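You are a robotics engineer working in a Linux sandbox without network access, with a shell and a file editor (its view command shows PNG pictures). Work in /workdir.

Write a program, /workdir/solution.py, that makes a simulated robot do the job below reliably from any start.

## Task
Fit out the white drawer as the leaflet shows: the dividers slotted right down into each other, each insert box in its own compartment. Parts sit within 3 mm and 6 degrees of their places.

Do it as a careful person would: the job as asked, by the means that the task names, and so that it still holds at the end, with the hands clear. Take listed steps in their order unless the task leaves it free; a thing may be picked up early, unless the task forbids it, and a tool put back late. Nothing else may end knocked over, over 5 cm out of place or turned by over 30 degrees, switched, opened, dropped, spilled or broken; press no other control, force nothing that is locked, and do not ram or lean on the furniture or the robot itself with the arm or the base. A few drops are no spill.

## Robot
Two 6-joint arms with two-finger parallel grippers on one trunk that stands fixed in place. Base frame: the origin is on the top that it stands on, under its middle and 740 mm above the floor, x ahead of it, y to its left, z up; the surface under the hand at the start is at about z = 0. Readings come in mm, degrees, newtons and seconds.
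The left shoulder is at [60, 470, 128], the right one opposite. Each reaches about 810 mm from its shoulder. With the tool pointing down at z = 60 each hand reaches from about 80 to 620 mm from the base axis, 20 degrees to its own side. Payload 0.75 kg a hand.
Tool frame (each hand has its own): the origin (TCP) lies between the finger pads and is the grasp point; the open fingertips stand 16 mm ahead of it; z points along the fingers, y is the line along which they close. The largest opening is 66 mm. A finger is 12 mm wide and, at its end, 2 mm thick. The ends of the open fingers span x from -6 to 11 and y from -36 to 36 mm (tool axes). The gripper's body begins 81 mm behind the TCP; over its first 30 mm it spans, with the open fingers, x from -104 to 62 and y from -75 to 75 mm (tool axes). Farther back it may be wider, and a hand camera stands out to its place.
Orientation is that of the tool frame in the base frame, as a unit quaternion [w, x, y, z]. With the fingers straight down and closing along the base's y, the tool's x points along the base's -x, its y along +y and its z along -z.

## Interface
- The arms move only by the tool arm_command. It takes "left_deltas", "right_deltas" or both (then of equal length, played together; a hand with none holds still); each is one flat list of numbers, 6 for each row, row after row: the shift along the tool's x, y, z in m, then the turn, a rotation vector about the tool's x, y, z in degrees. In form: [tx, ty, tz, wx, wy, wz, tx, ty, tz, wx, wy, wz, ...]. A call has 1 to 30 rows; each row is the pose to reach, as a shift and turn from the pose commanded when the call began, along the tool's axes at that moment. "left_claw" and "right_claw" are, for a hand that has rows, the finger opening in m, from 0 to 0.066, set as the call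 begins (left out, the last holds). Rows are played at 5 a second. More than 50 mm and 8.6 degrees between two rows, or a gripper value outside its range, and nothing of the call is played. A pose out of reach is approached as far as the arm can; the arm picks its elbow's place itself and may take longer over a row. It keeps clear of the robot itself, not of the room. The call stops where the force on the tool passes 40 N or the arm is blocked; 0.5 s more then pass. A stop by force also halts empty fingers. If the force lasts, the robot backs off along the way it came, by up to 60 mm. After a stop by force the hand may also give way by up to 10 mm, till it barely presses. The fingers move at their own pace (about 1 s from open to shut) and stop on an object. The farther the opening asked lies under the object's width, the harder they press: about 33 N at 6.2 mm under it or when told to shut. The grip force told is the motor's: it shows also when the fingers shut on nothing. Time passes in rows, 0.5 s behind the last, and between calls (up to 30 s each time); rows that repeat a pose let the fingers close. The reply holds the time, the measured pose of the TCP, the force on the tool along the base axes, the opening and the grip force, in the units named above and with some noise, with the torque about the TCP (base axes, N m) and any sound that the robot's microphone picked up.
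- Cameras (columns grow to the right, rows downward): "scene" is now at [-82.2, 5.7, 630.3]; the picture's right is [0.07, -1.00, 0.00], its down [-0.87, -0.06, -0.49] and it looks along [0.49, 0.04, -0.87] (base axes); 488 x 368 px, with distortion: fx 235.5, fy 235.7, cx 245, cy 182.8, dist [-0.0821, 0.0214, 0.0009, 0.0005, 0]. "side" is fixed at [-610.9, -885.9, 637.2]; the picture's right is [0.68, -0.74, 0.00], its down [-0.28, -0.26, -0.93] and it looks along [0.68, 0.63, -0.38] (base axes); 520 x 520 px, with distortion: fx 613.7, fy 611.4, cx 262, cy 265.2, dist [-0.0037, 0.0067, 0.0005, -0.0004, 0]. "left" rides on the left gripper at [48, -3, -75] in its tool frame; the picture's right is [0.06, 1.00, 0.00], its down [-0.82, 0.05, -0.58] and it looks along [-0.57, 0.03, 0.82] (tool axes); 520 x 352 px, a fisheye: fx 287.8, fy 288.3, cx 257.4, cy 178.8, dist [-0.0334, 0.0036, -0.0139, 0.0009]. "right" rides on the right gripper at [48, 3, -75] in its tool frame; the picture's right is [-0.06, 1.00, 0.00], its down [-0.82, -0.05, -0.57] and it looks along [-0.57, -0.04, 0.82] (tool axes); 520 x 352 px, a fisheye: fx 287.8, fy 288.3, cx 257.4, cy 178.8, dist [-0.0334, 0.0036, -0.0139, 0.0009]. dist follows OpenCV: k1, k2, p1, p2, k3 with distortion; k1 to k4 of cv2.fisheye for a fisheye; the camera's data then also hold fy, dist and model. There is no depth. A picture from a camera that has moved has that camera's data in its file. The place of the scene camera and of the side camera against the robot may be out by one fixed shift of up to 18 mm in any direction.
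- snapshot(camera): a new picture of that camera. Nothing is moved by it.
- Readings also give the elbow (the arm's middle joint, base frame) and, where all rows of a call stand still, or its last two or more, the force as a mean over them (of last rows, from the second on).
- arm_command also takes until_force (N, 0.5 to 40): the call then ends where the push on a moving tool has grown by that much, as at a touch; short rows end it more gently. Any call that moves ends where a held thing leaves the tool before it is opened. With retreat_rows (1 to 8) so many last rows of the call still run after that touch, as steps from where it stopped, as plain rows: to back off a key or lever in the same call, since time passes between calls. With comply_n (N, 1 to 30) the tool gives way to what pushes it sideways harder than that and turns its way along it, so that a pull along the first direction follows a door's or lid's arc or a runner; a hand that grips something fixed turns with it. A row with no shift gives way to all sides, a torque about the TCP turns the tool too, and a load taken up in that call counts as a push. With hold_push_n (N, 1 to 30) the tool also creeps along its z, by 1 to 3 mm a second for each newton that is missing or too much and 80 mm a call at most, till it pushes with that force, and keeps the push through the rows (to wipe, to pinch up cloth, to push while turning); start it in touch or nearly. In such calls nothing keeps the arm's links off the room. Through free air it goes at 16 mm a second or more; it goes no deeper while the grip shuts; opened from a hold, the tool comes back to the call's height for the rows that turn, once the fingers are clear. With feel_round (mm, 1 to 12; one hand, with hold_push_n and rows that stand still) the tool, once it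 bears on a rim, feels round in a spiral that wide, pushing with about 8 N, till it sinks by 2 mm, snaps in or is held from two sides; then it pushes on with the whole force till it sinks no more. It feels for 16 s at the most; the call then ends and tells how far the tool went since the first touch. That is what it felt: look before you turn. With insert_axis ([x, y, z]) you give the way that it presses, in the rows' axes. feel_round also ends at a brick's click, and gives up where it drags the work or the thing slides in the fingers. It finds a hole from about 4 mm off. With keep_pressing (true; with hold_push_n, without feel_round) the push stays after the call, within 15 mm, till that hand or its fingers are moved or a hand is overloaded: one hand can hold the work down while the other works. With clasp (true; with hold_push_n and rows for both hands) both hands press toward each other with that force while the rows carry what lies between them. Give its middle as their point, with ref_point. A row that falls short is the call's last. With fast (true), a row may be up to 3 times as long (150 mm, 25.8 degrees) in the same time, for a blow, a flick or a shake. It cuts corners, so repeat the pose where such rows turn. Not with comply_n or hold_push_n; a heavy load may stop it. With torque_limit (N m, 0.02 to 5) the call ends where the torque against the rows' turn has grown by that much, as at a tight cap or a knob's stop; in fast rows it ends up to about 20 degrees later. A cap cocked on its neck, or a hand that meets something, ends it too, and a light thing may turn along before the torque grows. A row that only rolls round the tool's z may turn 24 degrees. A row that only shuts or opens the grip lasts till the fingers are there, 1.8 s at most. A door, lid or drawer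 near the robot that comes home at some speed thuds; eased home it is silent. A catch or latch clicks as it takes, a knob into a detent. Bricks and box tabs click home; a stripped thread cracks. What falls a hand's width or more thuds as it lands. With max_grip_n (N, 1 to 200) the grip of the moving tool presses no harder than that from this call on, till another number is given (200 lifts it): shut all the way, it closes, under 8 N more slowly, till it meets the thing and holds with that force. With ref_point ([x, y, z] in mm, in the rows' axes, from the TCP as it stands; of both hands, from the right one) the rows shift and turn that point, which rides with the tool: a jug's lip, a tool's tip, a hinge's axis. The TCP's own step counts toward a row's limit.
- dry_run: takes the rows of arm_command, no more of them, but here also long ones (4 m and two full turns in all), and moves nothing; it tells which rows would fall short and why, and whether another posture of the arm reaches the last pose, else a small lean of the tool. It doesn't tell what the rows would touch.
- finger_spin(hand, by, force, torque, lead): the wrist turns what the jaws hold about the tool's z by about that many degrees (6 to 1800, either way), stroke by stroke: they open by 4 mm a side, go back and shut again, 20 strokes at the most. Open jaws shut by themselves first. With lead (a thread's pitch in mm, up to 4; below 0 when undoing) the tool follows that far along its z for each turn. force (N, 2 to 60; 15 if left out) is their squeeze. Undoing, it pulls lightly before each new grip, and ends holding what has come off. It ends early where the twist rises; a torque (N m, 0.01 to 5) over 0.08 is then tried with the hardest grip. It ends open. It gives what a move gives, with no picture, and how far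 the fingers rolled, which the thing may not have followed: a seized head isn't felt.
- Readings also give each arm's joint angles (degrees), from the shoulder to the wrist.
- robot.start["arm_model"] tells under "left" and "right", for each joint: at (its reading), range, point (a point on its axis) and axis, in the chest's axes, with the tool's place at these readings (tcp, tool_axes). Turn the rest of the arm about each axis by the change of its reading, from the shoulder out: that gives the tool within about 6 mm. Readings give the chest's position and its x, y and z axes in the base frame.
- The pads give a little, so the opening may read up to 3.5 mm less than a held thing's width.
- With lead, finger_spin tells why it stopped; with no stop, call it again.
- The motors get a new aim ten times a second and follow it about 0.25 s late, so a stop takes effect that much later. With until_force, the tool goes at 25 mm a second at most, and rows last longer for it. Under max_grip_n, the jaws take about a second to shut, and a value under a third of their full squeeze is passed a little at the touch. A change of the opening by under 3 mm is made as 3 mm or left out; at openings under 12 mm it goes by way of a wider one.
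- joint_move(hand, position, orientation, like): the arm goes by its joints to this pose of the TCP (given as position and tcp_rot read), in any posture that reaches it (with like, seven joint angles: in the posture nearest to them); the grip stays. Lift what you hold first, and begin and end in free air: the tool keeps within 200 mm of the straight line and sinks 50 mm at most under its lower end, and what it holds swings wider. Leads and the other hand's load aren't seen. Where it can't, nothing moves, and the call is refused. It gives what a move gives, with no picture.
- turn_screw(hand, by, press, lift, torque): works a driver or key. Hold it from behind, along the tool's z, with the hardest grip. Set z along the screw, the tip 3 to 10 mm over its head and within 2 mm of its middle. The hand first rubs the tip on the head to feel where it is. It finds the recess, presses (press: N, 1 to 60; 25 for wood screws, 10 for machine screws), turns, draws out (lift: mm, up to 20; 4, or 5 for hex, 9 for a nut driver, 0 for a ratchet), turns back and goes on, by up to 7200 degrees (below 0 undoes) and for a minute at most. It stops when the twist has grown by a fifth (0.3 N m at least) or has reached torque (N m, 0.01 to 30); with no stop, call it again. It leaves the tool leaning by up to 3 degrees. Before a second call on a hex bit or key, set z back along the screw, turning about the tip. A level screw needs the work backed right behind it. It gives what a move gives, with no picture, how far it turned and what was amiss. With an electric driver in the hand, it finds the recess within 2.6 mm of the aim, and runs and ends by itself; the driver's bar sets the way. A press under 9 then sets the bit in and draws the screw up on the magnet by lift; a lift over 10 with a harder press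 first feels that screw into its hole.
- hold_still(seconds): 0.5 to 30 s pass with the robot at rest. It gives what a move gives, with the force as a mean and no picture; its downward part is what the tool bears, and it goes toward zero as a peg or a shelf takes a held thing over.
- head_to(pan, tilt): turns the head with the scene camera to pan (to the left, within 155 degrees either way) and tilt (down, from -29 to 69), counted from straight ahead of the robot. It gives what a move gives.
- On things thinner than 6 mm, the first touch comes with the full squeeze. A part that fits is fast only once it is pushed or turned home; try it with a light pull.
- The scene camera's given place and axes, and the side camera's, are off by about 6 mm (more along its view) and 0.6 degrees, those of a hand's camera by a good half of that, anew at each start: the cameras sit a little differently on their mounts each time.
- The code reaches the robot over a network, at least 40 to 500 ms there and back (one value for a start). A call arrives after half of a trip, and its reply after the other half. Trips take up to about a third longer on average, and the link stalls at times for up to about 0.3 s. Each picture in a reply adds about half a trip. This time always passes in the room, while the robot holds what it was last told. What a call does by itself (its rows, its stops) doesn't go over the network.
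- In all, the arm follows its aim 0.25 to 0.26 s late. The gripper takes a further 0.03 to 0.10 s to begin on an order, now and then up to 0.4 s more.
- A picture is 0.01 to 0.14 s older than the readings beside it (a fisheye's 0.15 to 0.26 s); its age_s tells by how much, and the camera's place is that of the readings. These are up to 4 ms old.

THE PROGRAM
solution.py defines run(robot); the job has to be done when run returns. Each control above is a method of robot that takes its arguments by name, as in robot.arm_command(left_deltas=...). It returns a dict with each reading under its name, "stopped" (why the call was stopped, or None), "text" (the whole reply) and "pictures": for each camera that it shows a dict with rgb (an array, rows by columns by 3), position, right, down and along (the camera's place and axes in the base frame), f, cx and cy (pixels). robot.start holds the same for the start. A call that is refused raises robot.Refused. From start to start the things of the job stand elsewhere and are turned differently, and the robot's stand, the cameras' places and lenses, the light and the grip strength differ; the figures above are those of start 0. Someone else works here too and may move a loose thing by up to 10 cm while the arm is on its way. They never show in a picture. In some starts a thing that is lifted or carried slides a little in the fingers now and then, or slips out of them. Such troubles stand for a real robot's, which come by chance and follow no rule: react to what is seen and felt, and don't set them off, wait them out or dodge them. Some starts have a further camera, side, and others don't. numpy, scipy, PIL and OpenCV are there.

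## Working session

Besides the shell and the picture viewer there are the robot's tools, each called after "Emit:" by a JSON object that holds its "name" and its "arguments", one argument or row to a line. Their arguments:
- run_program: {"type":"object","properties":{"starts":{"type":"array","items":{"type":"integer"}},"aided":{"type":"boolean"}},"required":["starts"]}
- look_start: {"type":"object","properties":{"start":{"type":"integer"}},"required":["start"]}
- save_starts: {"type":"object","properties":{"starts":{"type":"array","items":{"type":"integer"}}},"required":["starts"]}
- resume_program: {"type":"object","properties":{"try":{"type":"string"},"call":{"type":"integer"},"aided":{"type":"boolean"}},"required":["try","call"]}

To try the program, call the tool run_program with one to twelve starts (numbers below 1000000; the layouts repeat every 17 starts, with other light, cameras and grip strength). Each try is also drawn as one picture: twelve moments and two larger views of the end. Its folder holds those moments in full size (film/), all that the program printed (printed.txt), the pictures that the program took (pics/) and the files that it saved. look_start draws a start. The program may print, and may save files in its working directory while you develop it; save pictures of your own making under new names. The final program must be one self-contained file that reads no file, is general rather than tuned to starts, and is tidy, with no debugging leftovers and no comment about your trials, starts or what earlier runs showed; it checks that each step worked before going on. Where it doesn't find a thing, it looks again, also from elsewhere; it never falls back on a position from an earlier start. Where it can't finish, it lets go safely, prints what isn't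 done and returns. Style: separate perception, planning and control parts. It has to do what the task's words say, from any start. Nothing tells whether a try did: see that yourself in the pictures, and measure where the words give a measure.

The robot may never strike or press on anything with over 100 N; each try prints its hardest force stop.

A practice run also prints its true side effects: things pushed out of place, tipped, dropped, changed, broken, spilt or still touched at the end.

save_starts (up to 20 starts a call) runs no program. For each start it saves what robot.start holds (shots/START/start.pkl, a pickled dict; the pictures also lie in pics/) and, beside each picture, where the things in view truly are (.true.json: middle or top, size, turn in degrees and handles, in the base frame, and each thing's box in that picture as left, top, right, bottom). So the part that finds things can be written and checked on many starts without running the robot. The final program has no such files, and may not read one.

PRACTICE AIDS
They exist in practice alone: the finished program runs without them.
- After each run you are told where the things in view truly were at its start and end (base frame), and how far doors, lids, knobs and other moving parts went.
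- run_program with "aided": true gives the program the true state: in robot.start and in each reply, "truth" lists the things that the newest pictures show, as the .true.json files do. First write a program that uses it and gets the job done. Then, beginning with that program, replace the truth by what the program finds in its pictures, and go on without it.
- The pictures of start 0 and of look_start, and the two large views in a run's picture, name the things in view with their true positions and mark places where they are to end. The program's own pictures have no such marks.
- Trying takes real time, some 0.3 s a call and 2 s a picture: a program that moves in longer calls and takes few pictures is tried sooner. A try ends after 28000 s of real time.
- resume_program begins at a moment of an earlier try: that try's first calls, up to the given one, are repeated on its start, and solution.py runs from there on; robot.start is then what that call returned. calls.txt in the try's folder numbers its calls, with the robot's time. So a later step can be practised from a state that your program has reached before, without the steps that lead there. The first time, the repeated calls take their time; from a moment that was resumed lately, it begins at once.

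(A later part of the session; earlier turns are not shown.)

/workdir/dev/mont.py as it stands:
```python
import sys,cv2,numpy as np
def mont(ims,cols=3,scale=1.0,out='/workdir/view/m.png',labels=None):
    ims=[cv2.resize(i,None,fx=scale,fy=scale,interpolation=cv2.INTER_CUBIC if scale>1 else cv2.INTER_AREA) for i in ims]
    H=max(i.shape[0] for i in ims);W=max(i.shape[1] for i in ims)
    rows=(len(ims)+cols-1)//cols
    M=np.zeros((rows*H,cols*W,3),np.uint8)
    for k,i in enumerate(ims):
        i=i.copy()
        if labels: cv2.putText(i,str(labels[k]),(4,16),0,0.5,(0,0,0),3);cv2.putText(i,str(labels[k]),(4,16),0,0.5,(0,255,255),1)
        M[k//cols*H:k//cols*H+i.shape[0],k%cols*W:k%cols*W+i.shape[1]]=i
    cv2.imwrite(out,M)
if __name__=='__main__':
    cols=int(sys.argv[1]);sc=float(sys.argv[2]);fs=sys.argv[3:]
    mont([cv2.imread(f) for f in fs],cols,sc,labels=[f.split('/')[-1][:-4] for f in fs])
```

Emit:
{"name": "run_program", "arguments": {
  "starts": [0,1,3,4,5,7,8,9,10,12,14,15],
  "aided": true
}}

```text
start 0: the program ran to its end; ended at 589 s after 353 calls; force stops 0; side effects: none; picture: runs/011_start0/film.png
truly, at the start (base frame, mm): white drawer middle [232.0, 21.0, 31.0], turned -96.0 degrees; long divider middle [242.0, 324.0, 29.0], turned -66.0 degrees; long divider middle [296.0, 348.0, 29.0], turned -66.0 degrees; short divider middle [154.0, -259.0, 29.0], turned -75.0 degrees; short divider middle [202.0, -246.0, 29.0], turned -75.0 degrees; short divider middle [251.0, -233.0, 29.0], turned -75.0 degrees; red insert box middle [451.0, 290.0, 30.0], turned 143.0 degrees; red insert box middle [340.0, -191.0, 30.0], turned -115.0 degrees; blue insert box middle [516.0, -387.0, 30.0], turned 123.0 degrees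; blue insert box middle [394.0, 210.0, 30.0], turned 0.0 degrees; wide slotted holder middle [202.0, -246.0, 11.0], turned -75.0 degrees; short slotted holder middle [269.0, 336.0, 11.0], turned -66.0 degrees; leaflet middle [549.0, 0.0, 133.0], turned -90.0 degrees
truly, at the end (base frame, mm): white drawer middle [232.0, 21.0, 31.0], turned -96.0 degrees; long divider middle [214.0, 23.0, 32.0], turned -96.0 degrees; long divider middle [267.0, 18.0, 32.0], turned -96.0 degrees; short divider middle [245.0, 75.0, 32.0], turned 174.0 degrees; short divider middle [235.0, -33.0, 32.0], turned 175.0 degrees; short divider middle [240.0, 21.0, 32.0], turned 174.0 degrees; red insert box middle [194.0, 106.0, 39.0], turned 175.0 degrees; red insert box middle [285.0, -64.0, 39.0], turned -96.0 degrees; blue insert box middle [183.0, -2.0, 39.0], turned 84.0 degrees; blue insert box middle [243.0, 47.0, 39.0], turned -96.0 degrees; short slotted holder middle [269.0, 336.0, 11.0], turned -66.0 degrees; wide slotted holder middle [202.0, -246.0, 11.0], turned -75.0 degrees
[] False

start 1: the program ran to its end; ended at 546 s after 332 calls; force stops 0; side effects: none; picture: runs/011_start1/film.png
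truly, at the start (base frame, mm): white drawer middle [291.0, -99.0, 31.0], turned -95.0 degrees; long divider middle [201.0, 162.0, 29.0], turned -58.0 degrees; long divider middle [252.0, 194.0, 29.0], turned -58.0 degrees; short divider middle [177.0, -350.0, 29.0], turned -84.0 degrees; short divider middle [227.0, -345.0, 29.0], turned -84.0 degrees; short divider middle [276.0, -339.0, 29.0], turned -84.0 degrees; red insert box middle [403.0, 313.0, 30.0], turned 133.0 degrees; red insert box middle [377.0, -285.0, 30.0], turned 49.0 degrees; blue insert box middle [488.0, -373.0, 30.0], turned 137.0 degrees; blue insert box middle [409.0, 98.0, 30.0], turned -176.0 degrees; short slotted holder middle [227.0, 178.0, 11.0], turned -58.0 degrees; wide slotted holder middle [227.0, -345.0, 11.0], turned -84.0 degrees; leaflet middle [598.0, -94.0, 133.0], turned -91.0 degrees
truly, at the end (base frame, mm): white drawer middle [291.0, -94.0, 31.0], turned -96.0 degrees; long divider middle [273.0, -91.0, 32.0], turned -96.0 degrees; long divider middle [327.0, -97.0, 32.0], turned -96.0 degrees; short divider middle [294.0, -148.0, 32.0], turned 174.0 degrees; short divider middle [300.0, -94.0, 32.0], turned 174.0 degrees; short divider middle [306.0, -40.0, 32.0], turned 174.0 degrees; red insert box middle [255.0, -10.0, 39.0], turned 174.0 degrees; red insert box middle [344.0, -180.0, 39.0], turned 83.0 degrees; blue insert box middle [242.0, -115.0, 39.0], turned 174.0 degrees; blue insert box middle [302.0, -67.0, 39.0], turned 174.0 degrees; wide slotted holder middle [225.0, -345.0, 11.0], turned -83.0 degrees; short slotted holder middle [227.0, 179.0, 11.0], turned -58.0 degrees
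[] False

start 3: the program ran to its end; ended at 46 s after 18 calls; force stops 0; side effects: none; picture: runs/011_start3/film.png
truly, at the start (base frame, mm): white drawer middle [289.0, 36.0, 31.0], turned -99.0 degrees; long divider middle [199.0, 381.0, 29.0], turned -87.0 degrees; long divider middle [259.0, 384.0, 29.0], turned -87.0 degrees; short divider middle [158.0, -216.0, 29.0], turned -94.0 degrees; short divider middle [208.0, -220.0, 29.0], turned -94.0 degrees; short divider middle [258.0, -224.0, 29.0], turned -94.0 degrees; red insert box middle [362.0, 256.0, 30.0], turned -55.0 degrees; red insert box middle [352.0, -171.0, 30.0], turned -76.0 degrees; blue insert box middle [479.0, -281.0, 30.0], turned -38.0 degrees; blue insert box middle [532.0, 311.0, 30.0], turned -9.0 degrees; leaflet middle [533.0, 11.0, 133.0], turned -89.0 degrees; wide slotted holder middle [208.0, -220.0, 11.0], turned -94.0 degrees; short slotted holder middle [229.0, 382.0, 11.0], turned -87.0 degrees
truly, at the end (base frame, mm): white drawer middle [289.0, 36.0, 31.0], turned -99.0 degrees; long divider middle [199.0, 381.0, 29.0], turned -87.0 degrees; long divider middle [259.0, 388.0, 29.0], turned -87.0 degrees; short divider middle [158.0, -216.0, 29.0], turned -94.0 degrees; short divider middle [208.0, -220.0, 29.0], turned -94.0 degrees; short divider middle [258.0, -224.0, 29.0], turned -94.0 degrees; red insert box middle [362.0, 256.0, 30.0], turned -55.0 degrees; red insert box middle [352.0, -171.0, 30.0], turned -76.0 degrees; blue insert box middle [479.0, -281.0, 30.0], turned -38.0 degrees; blue insert box middle [532.0, 311.0, 30.0], turned -9.0 degrees; short slotted holder middle [229.0, 382.0, 11.0], turned -87.0 degrees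; wide slotted holder middle [208.0, -220.0, 11.0], turned -94.0 degrees
 occurred:

Traceback (most recent call last):
  File "solution.py", line 1629, in run
    try: _run(spy)
         ~~~~^^^^^
  File "solution.py", line 1574, in run
    worker.survey()
    ~~~~~~~~~~~~~^^
  File "solution.py", line 1355, in survey
    world.search(view)
    ~~~~~~~~~~~~^^^^^^
  File "solution.py", line 996, in search
    if search_table(self.belief, view, self.things, group):
       ~~~~~~~~~~~~^^^^^^^^^^^^^^^^^^^^^^^^^^^^^^^^^^^^^^^
  File "solution.py", line 829, in search_table
    postures, yaws = STANCES[root.kind]
                     ~~~~~~~^^^^^^^^^^^
KeyError: 'long'

start 4: the program ran to its end; ended at 460 s after 248 calls; force stops 0; side effects: dr box1 is still touched; picture: runs/011_start4/film.png
truly, at the start (base frame, mm): white drawer middle [300.0, 85.0, 31.0], turned -94.0 degrees; long divider middle [191.0, 382.0, 29.0], turned -109.0 degrees; long divider middle [248.0, 363.0, 29.0], turned -109.0 degrees; short divider middle [232.0, -196.0, 29.0], turned -67.0 degrees; short divider middle [278.0, -176.0, 29.0], turned -67.0 degrees; short divider middle [324.0, -156.0, 29.0], turned -67.0 degrees; red insert box middle [406.0, 361.0, 30.0], turned 44.0 degrees; red insert box middle [437.0, -103.0, 30.0], turned 58.0 degrees; blue insert box middle [431.0, -251.0, 30.0], turned -173.0 degrees; blue insert box middle [399.0, 279.0, 30.0], turned -110.0 degrees; wide slotted holder middle [278.0, -176.0, 11.0], turned -67.0 degrees; leaflet middle [599.0, 100.0, 133.0], turned -90.0 degrees; short slotted holder middle [219.0, 373.0, 11.0], turned -109.0 degrees
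truly, at the end (base frame, mm): white drawer middle [300.0, 85.0, 31.0], turned -94.0 degrees; long divider middle [282.0, 86.0, 32.0], turned -94.0 degrees; long divider middle [336.0, 82.0, 32.0], turned -94.0 degrees; short divider middle [305.0, 31.0, 32.0], turned 176.0 degrees; short divider middle [309.0, 84.0, 32.0], turned 176.0 degrees; short divider middle [313.0, 138.0, 32.0], turned 176.0 degrees; red insert box middle [261.0, 169.0, 39.0], turned 86.0 degrees; red insert box middle [342.0, 41.0, 119.0], turned 85.0 degrees; blue insert box middle [431.0, -251.0, 30.0], turned -173.0 degrees; blue insert box middle [399.0, 279.0, 30.0], turned -110.0 degrees; short slotted holder middle [218.0, 373.0, 11.0], turned -109.0 degrees; wide slotted holder middle [279.0, -176.0, 11.0], turned -67.0 degrees; leaflet middle [599.0, 100.0, 133.0], turned -90.0 degrees
[] True

start 5: the program ran to its end; ended at 632 s after 372 calls; force stops 0; side effects: none; picture: runs/011_start5/film.png
truly, at the start (base frame, mm): white drawer middle [289.0, 15.0, 31.0], turned -88.0 degrees; long divider middle [212.0, 301.0, 29.0], turned -121.0 degrees; long divider middle [263.0, 269.0, 29.0], turned -121.0 degrees; short divider middle [133.0, -272.0, 29.0], turned -64.0 degrees; short divider middle [178.0, -250.0, 29.0], turned -64.0 degrees; short divider middle [222.0, -228.0, 29.0], turned -64.0 degrees; red insert box middle [375.0, 299.0, 30.0], turned 41.0 degrees; red insert box middle [405.0, -242.0, 30.0], turned -122.0 degrees; blue insert box middle [399.0, -396.0, 30.0], turned -73.0 degrees; blue insert box middle [531.0, 313.0, 30.0], turned -164.0 degrees; wide slotted holder middle [178.0, -250.0, 11.0], turned -64.0 degrees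; short slotted holder middle [237.0, 285.0, 11.0], turned -121.0 degrees; leaflet middle [588.0, -7.0, 133.0], turned -92.0 degrees
truly, at the end (base frame, mm): white drawer middle [291.0, 11.0, 31.0], turned -88.0 degrees; long divider middle [326.0, 13.0, 32.0], turned -88.0 degrees; long divider middle [272.0, 11.0, 32.0], turned -88.0 degrees; short divider middle [301.0, -42.0, 32.0], turned -178.0 degrees; short divider middle [299.0, 12.0, 32.0], turned -178.0 degrees; short divider middle [297.0, 66.0, 32.0], turned -178.0 degrees; red insert box middle [244.0, 90.0, 39.0], turned 93.0 degrees; red insert box middle [356.0, -67.0, 39.0], turned -88.0 degrees; blue insert box middle [245.0, -17.0, 39.0], turned -89.0 degrees; blue insert box middle [299.0, 38.0, 39.0], turned 91.0 degrees; short slotted holder middle [236.0, 286.0, 11.0], turned -121.0 degrees; wide slotted holder middle [177.0, -251.0, 11.0], turned -63.0 degrees
Traceback (most recent call last):
  File "solution.py", line 1629, in run
    try: _run(spy)
         ~~~~^^^^^
  File "solution.py", line 1562, in run
    worker.survey()
    ~~~~~~~~~~~~~^^
  File "solution.py", line 1355, in survey
    world.search(view)
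    ~~~~~~~~~~~~^^^^^^
  File "solution.py", line 996, in search
    if search_table(self.belief, view, self.things, group):
       ~~~~~~~~~~~~^^^^^^^^^^^^^^^^^^^^^^^^^^^^^^^^^^^^^^^
  File "solution.py", line 829, in search_table
    postures, yaws = STANCES[root.kind]
                     ~~~~~~~^^^^^^^^^^^
KeyError: 'short'

start 7: the program ran to its end; ended at 13 s after 7 calls; force stops 0; side effects: none; picture: runs/011_start7/film.png
truly, at the start (base frame, mm): white drawer middle [280.0, -2.0, 31.0], turned -91.0 degrees; long divider middle [243.0, 298.0, 29.0], turned -70.0 degrees; long divider middle [300.0, 319.0, 29.0], turned -70.0 degrees; short divider middle [127.0, -241.0, 29.0], turned -117.0 degrees; short divider middle [172.0, -264.0, 29.0], turned -117.0 degrees; short divider middle [216.0, -287.0, 29.0], turned -117.0 degrees; red insert box middle [464.0, 280.0, 30.0], turned -163.0 degrees; red insert box middle [398.0, -216.0, 30.0], turned -79.0 degrees; blue insert box middle [442.0, -344.0, 30.0], turned 13.0 degrees; blue insert box middle [425.0, 98.0, 30.0], turned 176.0 degrees; wide slotted holder middle [172.0, -264.0, 11.0], turned -117.0 degrees; short slotted holder middle [272.0, 309.0, 11.0], turned -70.0 degrees; leaflet middle [601.0, 7.0, 133.0], turned -91.0 degrees
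truly, at the end (base frame, mm): white drawer middle [280.0, -2.0, 31.0], turned -91.0 degrees; long divider middle [243.0, 298.0, 29.0], turned -70.0 degrees; long divider middle [300.0, 319.0, 29.0], turned -70.0 degrees; short divider middle [127.0, -241.0, 29.0], turned -117.0 degrees; short divider middle [172.0, -264.0, 29.0], turned -117.0 degrees; short divider middle [216.0, -287.0, 29.0], turned -117.0 degrees; red insert box middle [464.0, 280.0, 30.0], turned -163.0 degrees; red insert box middle [398.0, -216.0, 30.0], turned -79.0 degrees; blue insert box middle [442.0, -344.0, 30.0], turned 13.0 degrees; blue insert box middle [425.0, 98.0, 30.0], turned 176.0 degrees; short slotted holder middle [272.0, 309.0, 11.0], turned -70.0 degrees; wide slotted holder middle [172.0, -264.0, 11.0], turned -117.0 degrees
Traceback (most recent call last):
  File "solution.py", line 1629, in run
    try: _run(spy)
         ~~~~^^^^^
  File "solution.py", line 1576, in run
    print([t.kind for t in world.missing], bool(open_seats(world)))
                                                ~~~~~~~~~~^^^^^^^
  File "solution.py", line 1549, in open_seats
    steps.update({kind: [pose((x, y, FLOOR)) for x, y in world.plan[kind]] for kind in BOXES})
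                                                         ~~~~~~~~~~^^^^^^
TypeError: 'NoneType' object is not subscriptable

start 8: the program ran to its end; ended at 609 s after 351 calls; force stops 0; side effects: none; picture: runs/011_start8/film.png
truly, at the start (base frame, mm): white drawer middle [278.0, 3.0, 31.0], turned -174.0 degrees; long divider middle [241.0, 306.0, 29.0], turned -84.0 degrees; long divider middle [300.0, 312.0, 29.0], turned -84.0 degrees; short divider middle [177.0, -294.0, 29.0], turned -84.0 degrees; short divider middle [227.0, -289.0, 29.0], turned -84.0 degrees; short divider middle [277.0, -285.0, 29.0], turned -84.0 degrees; red insert box middle [560.0, 280.0, 30.0], turned -52.0 degrees; red insert box middle [398.0, -171.0, 30.0], turned -104.0 degrees; blue insert box middle [413.0, -334.0, 30.0], turned -153.0 degrees; blue insert box middle [375.0, 245.0, 30.0], turned -128.0 degrees; short slotted holder middle [270.0, 309.0, 11.0], turned -84.0 degrees; wide slotted holder middle [227.0, -289.0, 11.0], turned -84.0 degrees; leaflet middle [602.0, -12.0, 133.0], turned -89.0 degrees
truly, at the end (base frame, mm): white drawer middle [276.0, 2.0, 31.0], turned -174.0 degrees; long divider middle [280.0, -33.0, 32.0], turned 6.0 degrees; long divider middle [274.0, 21.0, 32.0], turned 6.0 degrees; short divider middle [330.0, -1.0, 32.0], turned -84.0 degrees; short divider middle [223.0, -12.0, 32.0], turned -84.0 degrees; short divider middle [277.0, -6.0, 32.0], turned -84.0 degrees; red insert box middle [352.0, 55.0, 39.0], turned -175.0 degrees; red insert box middle [202.0, -68.0, 39.0], turned -84.0 degrees; blue insert box middle [304.0, -4.0, 39.0], turned -84.0 degrees; blue insert box middle [245.0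, 44.0, 39.0], turned -175.0 degrees; short slotted holder middle [268.0, 309.0, 11.0], turned -84.0 degrees; wide slotted holder middle [226.0, -290.0, 11.0], turned -84.0 degrees
[] False

start 9: the program ran to its end; ended at 727 s after 402 calls; force stops 0; side effects: none; picture: runs/011_start9/film.png
truly, at the start (base frame, mm): white drawer middle [293.0, 87.0, 31.0], turned -89.0 degrees; long divider middle [215.0, 356.0, 29.0], turned -110.0 degrees; long divider middle [271.0, 336.0, 29.0], turned -110.0 degrees; short divider middle [180.0, -231.0, 29.0], turned -64.0 degrees; short divider middle [225.0, -209.0, 29.0], turned -64.0 degrees; short divider middle [270.0, -187.0, 29.0], turned -64.0 degrees; red insert box middle [530.0, 378.0, 30.0], turned 3.0 degrees; red insert box middle [391.0, -143.0, 30.0], turned 63.0 degrees; blue insert box middle [470.0, -259.0, 30.0], turned -135.0 degrees; blue insert box middle [381.0, 289.0, 30.0], turned -82.0 degrees; short slotted holder middle [243.0, 346.0, 11.0], turned -110.0 degrees; leaflet middle [599.0, 50.0, 133.0], turned -90.0 degrees; wide slotted holder middle [225.0, -209.0, 11.0], turned -64.0 degrees
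truly, at the end (base frame, mm): white drawer middle [295.0, 89.0, 31.0], turned -90.0 degrees; long divider middle [330.0, 90.0, 32.0], turned -90.0 degrees; long divider middle [276.0, 88.0, 32.0], turned -90.0 degrees; short divider middle [303.0, 35.0, 32.0], turned -178.0 degrees; short divider middle [303.0, 143.0, 32.0], turned -179.0 degrees; short divider middle [303.0, 89.0, 32.0], turned -179.0 degrees; red insert box middle [249.0, 169.0, 39.0], turned 0.0 degrees; red insert box middle [355.0, 7.0, 39.0], turned 90.0 degrees; blue insert box middle [249.0, 62.0, 39.0], turned 180.0 degrees; blue insert box middle [303.0, 115.0, 39.0], turned -180.0 degrees; short slotted holder middle [241.0, 347.0, 11.0], turned -110.0 degrees; wide slotted holder middle [225.0, -209.0, 11.0], turned -64.0 degrees
[] False

start 10: the program ran to its end; ended at 13 s after 7 calls; force stops 0; side effects: none; picture: runs/011_start10/film.png
truly, at the start (base frame, mm): white drawer middle [289.0, -54.0, 31.0], turned -89.0 degrees; long divider middle [174.0, 260.0, 29.0], turned -92.0 degrees; long divider middle [234.0, 258.0, 29.0], turned -92.0 degrees; short divider middle [131.0, -315.0, 29.0], turned -67.0 degrees; short divider middle [177.0, -296.0, 29.0], turned -67.0 degrees; short divider middle [223.0, -276.0, 29.0], turned -67.0 degrees; red insert box middle [317.0, 272.0, 30.0], turned -93.0 degrees; red insert box middle [349.0, -309.0, 30.0], turned -91.0 degrees; blue insert box middle [381.0, -441.0, 30.0], turned 36.0 degrees; blue insert box middle [328.0, 166.0, 30.0], turned 118.0 degrees; leaflet middle [521.0, -102.0, 133.0], turned -90.0 degrees; short slotted holder middle [204.0, 259.0, 11.0], turned -92.0 degrees;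 wide slotted holder middle [177.0, -296.0, 11.0], turned -67.0 degrees
truly, at the end (base frame, mm): white drawer middle [289.0, -54.0, 31.0], turned -89.0 degrees; long divider middle [174.0, 260.0, 29.0], turned -92.0 degrees; long divider middle [234.0, 258.0, 29.0], turned -92.0 degrees; short divider middle [131.0, -315.0, 29.0], turned -67.0 degrees; short divider middle [177.0, -296.0, 29.0], turned -67.0 degrees; short divider middle [223.0, -276.0, 29.0], turned -67.0 degrees; red insert box middle [317.0, 272.0, 30.0], turned -93.0 degrees; red insert box middle [349.0, -309.0, 30.0], turned -91.0 degrees; blue insert box middle [381.0, -441.0, 30.0], turned 36.0 degrees; blue insert box middle [328.0, 166.0, 30.0], turned 118.0 degrees; wide slotted holder middle [177.0, -296.0, 11.0], turned -67.0 degrees; short slotted holder middle [204.0, 259.0, 11.0], turned -92.0 degrees; leaflet middle [521.0, -102.0, 133.0], turned -90.0 degrees
Traceback (most recent call last):
  File "solution.py", line 1629, in run
    try: _run(spy)
         ~~~~^^^^^
  File "solution.py", line 1576, in run
    print([t.kind for t in world.missing], bool(open_seats(world)))
                                                ~~~~~~~~~~^^^^^^^
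  File "solution.py", line 1549, in open_seats
    steps.update({kind: [pose((x, y, FLOOR)) for x, y in world.plan[kind]] for kind in BOXES})
                                                         ~~~~~~~~~~^^^^^^
TypeError: 'NoneType' object is not subscriptable

start 12: the program ran to its end; ended at 175 s after 100 calls; force stops 0; side effects: dr cross2 is still touched; picture: runs/011_start12/film.png
truly, at the start (base frame, mm): white drawer middle [292.0, 22.0, 31.0], turned 93.0 degrees; long divider middle [225.0, 291.0, 29.0], turned -69.0 degrees; long divider middle [281.0, 312.0, 29.0], turned -69.0 degrees; short divider middle [181.0, -282.0, 29.0], turned -102.0 degrees; short divider middle [230.0, -292.0, 29.0], turned -102.0 degrees; short divider middle [279.0, -302.0, 29.0], turned -102.0 degrees; red insert box middle [393.0, 329.0, 30.0], turned 108.0 degrees; red insert box middle [355.0, -223.0, 30.0], turned 26.0 degrees; blue insert box middle [488.0, -337.0, 30.0], turned -87.0 degrees; blue insert box middle [407.0, 200.0, 30.0], turned -64.0 degrees; short slotted holder middle [253.0, 302.0, 11.0], turned -69.0 degrees; wide slotted holder middle [230.0, -292.0, 11.0], turned -102.0 degrees; leaflet middle [556.0, -8.0, 133.0], turned -91.0 degrees
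truly, at the end (base frame, mm): white drawer middle [292.0, 22.0, 31.0], turned 93.0 degrees; long divider middle [257.0, 19.0, 32.0], turned -87.0 degrees; long divider middle [312.0, 22.0, 32.0], turned -87.0 degrees; short divider middle [181.0, -282.0, 29.0], turned -102.0 degrees; short divider middle [230.0, -292.0, 29.0], turned -102.0 degrees; short divider middle [287.0, -34.0, 99.0], turned -177.0 degrees; red insert box middle [393.0, 329.0, 30.0], turned 108.0 degrees; red insert box middle [355.0, -223.0, 30.0], turned 26.0 degrees; blue insert box middle [488.0, -337.0, 30.0], turned -87.0 degrees; blue insert box middle [407.0, 200.0, 30.0], turned -64.0 degrees; short slotted holder middle [253.0, 302.0, 11.0], turned -69.0 degrees; leaflet middle [556.0, -8.0, 133.0], turned -91.0 degrees; wide slotted holder middle [230.0, -292.0, 11.0], turned -102.0 degrees
[] True

start 14: the program ran to its end; ended at 326 s after 195 calls; force stops 0; side effects: none; picture: runs/011_start14/film.png
truly, at the start (base frame, mm): white drawer middle [260.0, -48.0, 31.0], turned -88.0 degrees; long divider middle [160.0, 263.0, 29.0], turned -115.0 degrees; long divider middle [214.0, 237.0, 29.0], turned -115.0 degrees; short divider middle [184.0, -284.0, 29.0], turned -83.0 degrees; short divider middle [234.0, -278.0, 29.0], turned -83.0 degrees; short divider middle [283.0, -272.0, 29.0], turned -83.0 degrees; red insert box middle [310.0, 227.0, 30.0], turned 1.0 degrees; red insert box middle [373.0, -237.0, 30.0], turned 114.0 degrees; blue insert box middle [449.0, -342.0, 30.0], turned 160.0 degrees; blue insert box middle [366.0, 153.0, 30.0], turned 66.0 degrees; leaflet middle [533.0, -71.0, 133.0], turned -94.0 degrees; wide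 slotted holder middle [234.0, -278.0, 11.0], turned -83.0 degrees; short slotted holder middle [187.0, 250.0, 11.0], turned -115.0 degrees
truly, at the end (base frame, mm): white drawer middle [260.0, -48.0, 31.0], turned -88.0 degrees; long divider middle [296.0, -46.0, 32.0], turned -88.0 degrees; long divider middle [242.0, -48.0, 32.0], turned -88.0 degrees; short divider middle [271.0, -101.0, 32.0], turned -178.0 degrees; short divider middle [269.0, -46.0, 32.0], turned -178.0 degrees; short divider middle [267.0, 7.0, 32.0], turned -178.0 degrees; red insert box middle [310.0, 227.0, 30.0], turned 1.0 degrees; red insert box middle [386.0, -242.0, 30.0], turned 119.0 degrees; blue insert box middle [449.0, -342.0, 30.0], turned 160.0 degrees; blue insert box middle [366.0, 153.0, 30.0], turned 66.0 degrees; short slotted holder middle [186.0, 251.0, 11.0], turned -116.0 degrees; wide slotted holder middle [233.0, -278.0, 11.0], turned -83.0 degrees; leaflet middle [533.0, -71.0, 133.0], turned -94.0 degrees
[] True

start 15: the program ran to its end; ended at 16 s after 7 calls; force stops 0; side effects: none; picture: runs/011_start15/film.png
truly, at the start (base frame, mm): white drawer middle [330.0, -37.0, 31.0], turned 88.0 degrees; long divider middle [201.0, 257.0, 29.0], turned -72.0 degrees; long divider middle [258.0, 276.0, 29.0], turned -72.0 degrees; short divider middle [89.0, -269.0, 29.0], turned -96.0 degrees; short divider middle [138.0, -274.0, 29.0], turned -96.0 degrees; short divider middle [188.0, -279.0, 29.0], turned -96.0 degrees; red insert box middle [481.0, 274.0, 30.0], turned -86.0 degrees; red insert box middle [350.0, -227.0, 30.0], turned -86.0 degrees; blue insert box middle [430.0, -266.0, 30.0], turned 82.0 degrees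; blue insert box middle [344.0, 138.0, 30.0], turned -76.0 degrees; short slotted holder middle [229.0, 267.0, 11.0], turned -72.0 degrees; leaflet middle [549.0, 0.0, 133.0], turned -90.0 degrees; wide slotted holder middle [138.0, -274.0, 11.0], turned -96.0 degrees
truly, at the end (base frame, mm): white drawer middle [330.0, -37.0, 31.0], turned 88.0 degrees; long divider middle [201.0, 257.0, 29.0], turned -72.0 degrees; long divider middle [258.0, 276.0, 29.0], turned -72.0 degrees; short divider middle [89.0, -269.0, 29.0], turned -96.0 degrees; short divider middle [138.0, -274.0, 29.0], turned -96.0 degrees; short divider middle [188.0, -279.0, 29.0], turned -96.0 degrees; red insert box middle [481.0, 274.0, 30.0], turned -86.0 degrees; red insert box middle [350.0, -227.0, 30.0], turned -86.0 degrees; blue insert box middle [430.0, -266.0, 30.0], turned 82.0 degrees; blue insert box middle [344.0, 138.0, 30.0], turned -76.0 degrees; short slotted holder middle [229.0, 267.0, 11.0], turned -72.0 degrees; wide slotted holder middle [138.0, -274.0, 11.0], turned -96.0 degrees
['drawer'] True
```

```bash
cd /workdir; python dev/sum.py runs/011_start{3,4,12,14,9,5} | sed 's/=> .*END/END/; s/=> .*//'; grep -h "stock\|TROUBLE\|STOP" runs/011_start*/log.txt | cut -c1-250; for s in 7 10 15; do grep -h "search [dl]\|leaflet" runs/011_start$s/log.txt | cut -c1-150; done;  tail -12 runs/011_start14/log.txt | cut -c1-200
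```

```text
## runs/011_start3
[7 14s] long L s27 l0:aa {15 STOP/SOUND stopped in row 7 (left hand): the held thing left the tool; the commanded pose is now the measured one None} {15 TROUBLE stopped in row 7 (left hand): the held thing left the tool; the commanded pose is now the measured one} END 46s real 78.23
## runs/011_start4
[7 14s] long L s27 l0:aa..| 39/41 19 -1 
[41 80s] long L s27 l0:aa..| 38/42 19 -2/1 
[75 134s] short R s0 l0:aa.| 37 15 0 
[110 199s] short L s52 l20:aaa <H41 .69/.91 .69/.91 .69/.91>...| 37 19 0 
[150 274s] short L s52 l20:aaa <H54 .72/.90 .72/.90 .72/.90>...| 37 17 0 
[190 352s] red L s0 l0:aa.| 40 18 1 
[226 419s] red R s0 l10: <H76 .00/.38 .50/.44 .93/.60>a <H77 .76/.53 .95/.63 .99/.68>aaaaa <N83 .19/.20 .47/.54 .47/.54> {248 TROUBLE the drawer part is not where it was} END 460s real 447.58
## runs/011_start12
[7 13s] long L s27 l0:aa...| 40 22 2 -1 
[45 85s] long L s27 l0:aa....| 39/41 19 -1 
[83 141s] short R s0 l0:aa <H32 .71/.82 .69/.81 .69/.80> <N33 .43/.88 .42/.88 .43/.88> {100 TROUBLE the short part is not where it was} END 173s real 206.48
## runs/011_start14
[7 12s] long L s27 l0:aa..| 38/42 18 0 
[43 78s] long L s27 l5:aa..| 41 20 1 
[77 126s] short R s0 l0:aa.| 36 19 0 
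[112 185s] short R s0 l0:aa.| 36 19 0 
[147 246s] short R s0 l0:aa...| 37 20 0 
[186 309s] red R s0 l0:aa {195 STOP/SOUND stopped in row 7 (right hand): the held thing left the tool; the commanded pose is now the measured one None} {195 TROUBLE stopped in row 7 (right hand): the held thing left the tool; the commanded pose is now the measured one} END 326s real 349.66
## runs/011_start9
[7 14s] long L s27 l0:aa.........| 38/41 20/21 -3/4 0/2 0 
[58 99s] long L s27 l0:aa.| 38/40 17 0 
[91 152s] short R s0 l5:aa...| 37 21 w 16 0 
[131 226s] short L s52 l20:aaa...| 39/50..| 38 20 0 
[184 320s] short L s52 l25:aa <H62 .75/.93 .75/.91>...| 37 19 3 2 w 1 w 1 w 1.| 37 18 2 1 w 0 w <H81 .74/.93 .75/.93 .76/.93> 1 
[260 466s] red L s0 l0:aa.| 39 16 -1 
[295 531s] red R s0 l10:aa..| 41 20 0 
[330 587s] blue L s0 l0:aa..| 40 18 0 
[365 652s] blue R s0 l10:aa.| 39 18 1 END 726s real 732.03
## runs/011_start5
[7 13s] long L s27 l0:aa.| 38/40 18 0 
[40 76s] long L s27 l0: <H13 .74/.82 .72/.81 .74/.83>aa...| 39/40 19 -2/2 -3/2 w -2/2 w -3/3 w -3/3.| 40 19 0 
[102 169s] short R s0 l0:aa......| 37 18 0 
[144 239s] short R s0 l0:aaa..| 37 18 0 
[182 307s] short R s52 l5:aa.....| 38 16 0 
[223 379s] red L s0 l0:aa..| 41 20 7 7 
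[261 440s] red R s0 l0:aa.| 40 19 2 
[295 491s] blue R s0 l0:aa.| 40/42 21 -2/2 
[329 550s] blue L s0 l0:aaa.| 42 40 20 3 END 632s real 609.40
[353 589s] stock drawer 0.99 leaflet 0.99 long holder 0.98 long 0.95 long 0.96 short holder 0.95 short 0.92 short 0.95 short 0.89 red 0.90 blue 0.90 red 0.86 blue 0.91
[293 477s] TROUBLE the blue part is not where it was
[296 487s] stock drawer 0.96 leaflet 0.99 long holder 0.98 long 0.98 long 0.96 short holder 0.97 short 0.94 short 0.91 short 0.87 red 0.92 blue 0.00 red 0.88 blue 0.89
[332 546s] stock drawer 0.97 leaflet 0.99 long holder 0.98 long 0.95 long 0.96 short holder 0.98 short 0.95 short 0.91 short 0.86 red 0.92 red 0.87 blue 0.89 blue 0.91
[100 173s] TROUBLE the short part is not where it was
[195 326s] STOP/SOUND stopped in row 7 (right hand): the held thing left the tool; the commanded pose is now the measured one None
[195 326s] TROUBLE stopped in row 7 (right hand): the held thing left the tool; the commanded pose is now the measured one
[15 39s] STOP/SOUND stopped in row 7 (left hand): the held thing left the tool; the commanded pose is now the measured one None
[15 39s] TROUBLE stopped in row 7 (left hand): the held thing left the tool; the commanded pose is now the measured one
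[18 46s] stock drawer 0.99 leaflet 0.99 long holder 0.92 long 0.00 long 0.96 short holder 0.90 short 0.95 short 0.94 short 0.95 red 0.96 blue 0.96 red 0.96 blue 0.96
[248 460s] TROUBLE the drawer part is not where it was
[372 632s] stock drawer 0.98 leaflet 0.99 long holder 0.90 long 0.95 long 0.96 short holder 0.92 short 0.88 short 0.29 short 0.87 red 0.88 blue 0.88 red 0.88 blue 0.90
[278 478s] TROUBLE the blue part is not where it was
[281 488s] stock drawer 0.97 leaflet 0.99 long holder 0.98 long 0.96 long 0.90 short holder 0.96 short 0.97 short 0.97 short 0.98 red 0.90 blue 0.96 red 0.90 blue 0.00
[351 609s] stock drawer 0.96 leaflet 0.98 long holder 0.98 long 0.96 long 0.93 short holder 0.96 short 0.96 short 0.96 short 0.94 red 0.90 blue 0.91 red 0.91 blue 0.92
[402 726s] stock drawer 0.99 leaflet 0.98 long holder 0.92 long 0.95 long 0.96 short holder 0.95 short 0.78 short 0.85 short 0.74 red 0.86 blue 0.90 red 0.90 blue 0.86
[7 13s] search drawer 0.79 0.98
[7 13s] search leaflet 0.19 0.30
[7 13s] search long holder 0.91 0.99
[7 13s] search drawer 0.77 0.99
[7 13s] search leaflet 0.12 0.25
[7 13s] search long holder 0.90 0.98
[7 15s] search drawer 0.12 0.20
[7 15s] search leaflet 0.55 0.98
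[7 15s] found leaflet [469.2   9.6   0. ] -91.41
[7 15s] search long holder 0.91 0.98
[7 15s] LOOK 0 leaflet sup 0.97 all 0.99 blur 0.2; f [ 0.1 -0.  -0.  -0.  -0.   0.1]
[186 309s] LOOK 62 short sup 0.88 all 0.92 blur 2.5; r[ 0.1  0.4  0.  -0.1 -0.  -0.1] l[ 0. -0.  0.  0. -0. -0.] f [ 0.2  0.2 -0.3  0.4 -0.1  0.1]
[186 309s]   RELEASED [-0.5 -0.1] [ 0.5  0.6 -0.3  0.4 -0.1 -0.2]
[186 309s] === FIT red right grip [ 0.  0. 48.] 0.00 seat [81. 54.] 180.00
[188 314s] LOOK 63 red sup 0.97 all 0.95 blur 5.0; r[ 2.   1.9 -1.5  0.3 -0.3  0.1] f [-0.   0.4  0.  -0.   0.  -0.1]
[190 317s] LOOK 64 red sup 0.99 all 0.97 blur 1.0; r[ 0.1 -1.  -0.2  0.2 -0.1  0.1] f [-0.1  0.1  0.  -0.   0.  -0.1]
[190 317s]   approach 34 [ 0.3 -0.6 -0.5  0.1  0.  -0.2]
[192 319s] LOOK 65 red sup 0.99 all 0.99 blur 0.7; r[-0.3 -0.6  0.2 -0.  -0.2  0.2] f [ 0.1  0.2  0.  -0.   0.  -0.1]
[192 319s]   approach 0 [ 1.4 -0.5  1.8 -0.   0.2  0.2]
[193 322s]   width 44.40
[195 326s] STOP/SOUND stopped in row 7 (right hand): the held thing left the tool; the commanded pose is now the measured one None
[195 326s] TROUBLE stopped in row 7 (right hand): the held thing left the tool; the commanded pose is now the measured one
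[195 326s] END real 349.66
```

```bash
cd /workdir && grep -B4 "NOTSEEN" runs/011_start12/log.txt | cut -c1-220; grep  "LOOK 2[0-4] " -A1 runs/011_start5/log.txt | cut -c1-200;  python dev/mont.py 3 1 runs/011_start12/o03[1-3]_*.jpg runs/011_start5/o022_*.jpg; ls runs/011_start12/o03[1-3]_*.jpg
```

```text
[93 158s]   at [80.6 91.7] [ -21.9 -271.6   86.2   -4.9    1.7   75.9] F [-0.4  0.2 -2. ] grip [ 0.7 -0.3 -2.2 -2.2 -4.  -0.6]
[96 168s] LOOK 31 drawer sup 0.98 all 0.97 blur 6.2; r[ 2.8  0.8 -0.1  0.5 -0.4  0.2] f [ 0.3  0.1  0.  -0.  -0.  -0. ]
[96 168s]   lookout [ 0.9  0.   1.9  0.4  0.9 -1. ]
[98 173s] HARDLY 32 drawer sup 0.71 all 0.82 blur 9.2; sup 0.69 all 0.81 blur 11.4; sup 0.69 all 0.80 blur 17.4; l[-0.2 -0.7  0.1  0.1 -0.   0.3] f [ 0.  0. -0.  0. -0.  0.]
[100 173s] NOTSEEN 33 short sup 0.43 all 0.88 blur 4.9; sup 0.42 all 0.88 blur 10.0; sup 0.43 all 0.88 blur 18.0; r[0. 0. 0. 0. 0. 0.] l[0. 0. 0. 0. 0. 0.] f [0. 0. 0. 0. 0. 0.]
[61 107s] LOOK 20 long sup 0.92 all 0.97 blur 2.1; l[-0.1  0.1 -0.4  0.  -0.1 -0.1] r[-0.   0.   0.1  0.   0.  -0. ] f [-0.4 -0.  -0.2  0.   0.3 -0. ]
[61 107s]   at [55.6 58.1] [ -0.2  -1.7  56.9 -11.7   0.3  -0.1] F [-0.2 -0.1 -0.6] grip [-0.1  0.2  1.2  0.  -0.8  0.1]
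--
[64 113s] LOOK 21 long sup 0.95 all 0.96 blur 6.2; l[ 0.3 -0.4  0.6  0.   0.1 -0.1] r[-0.1  0.   0.   0.  -0.  -0. ] f [ 0.4 -0.1 -0.4 -0.1 -0.5 -0. ]
[64 113s]   at [38.7 40.5] [ 0.5  0.3 39.6 -0.4 -0.5  0.1] F [-2.8  4.1 -0.7] grip [-0.3  0.2  1.   0.1 -1.3  0.1]
[67 116s] LOOK 22 long sup 0.95 all 0.97 blur 6.2; l[ 0.   0.1  0.3 -0.   0.   0.1] r[ 0. -0.  0.  0.  0. -0.] f [-0.1 -0.1  0.1 -0.   0.1 -0. ]
[67 116s]   at [19.1 19.4] [-0.3 -0.3 19.3 -0.2  0.1  0. ] F [ 0.  -0.   1.5] grip [-0.3  0.1  1.   0.1 -1.2  0. ]
[70 120s] LOOK 23 long sup 0.85 all 0.95 blur 6.2; l[ 0.1 -0.1 -0.2  0.1 -0.  -0.1] r[-0. -0. -0. -0. -0. -0.] f [ 1.1 -0.  -0.6 -0.  -1.4  0. ]
[70 120s]   at [-2.4  1.9] [ 0.8 -0.2 -0.3 -0.2 -1.1 -0. ] F [-1.1  1.7  4. ] grip [-0.8  0.1  1.1  0.1 -2.5  0. ]
[73 122s] LOOK 24 long sup 0.87 all 0.96 blur 6.2; l[-0.   0.   0.  -0.1 -0.1  0.1] r[-0. -0.  0. -0. -0. -0.] f [ 0.5 -0.  -0.3  0.  -1.1  0. ]
[73 122s]   at [-2.6  2.2] [ 0.7 -0.4 -0.2 -0.2 -1.3  0.1] F [ 0.8 -1.8  3.1] grip [-0.9  0.1  1.2  0.1 -3.6  0.1]
runs/011_start12/o031_right.jpg
runs/011_start12/o032_left.jpg
runs/011_start12/o033_left.jpg
runs/011_start12/o033_right.jpg
```

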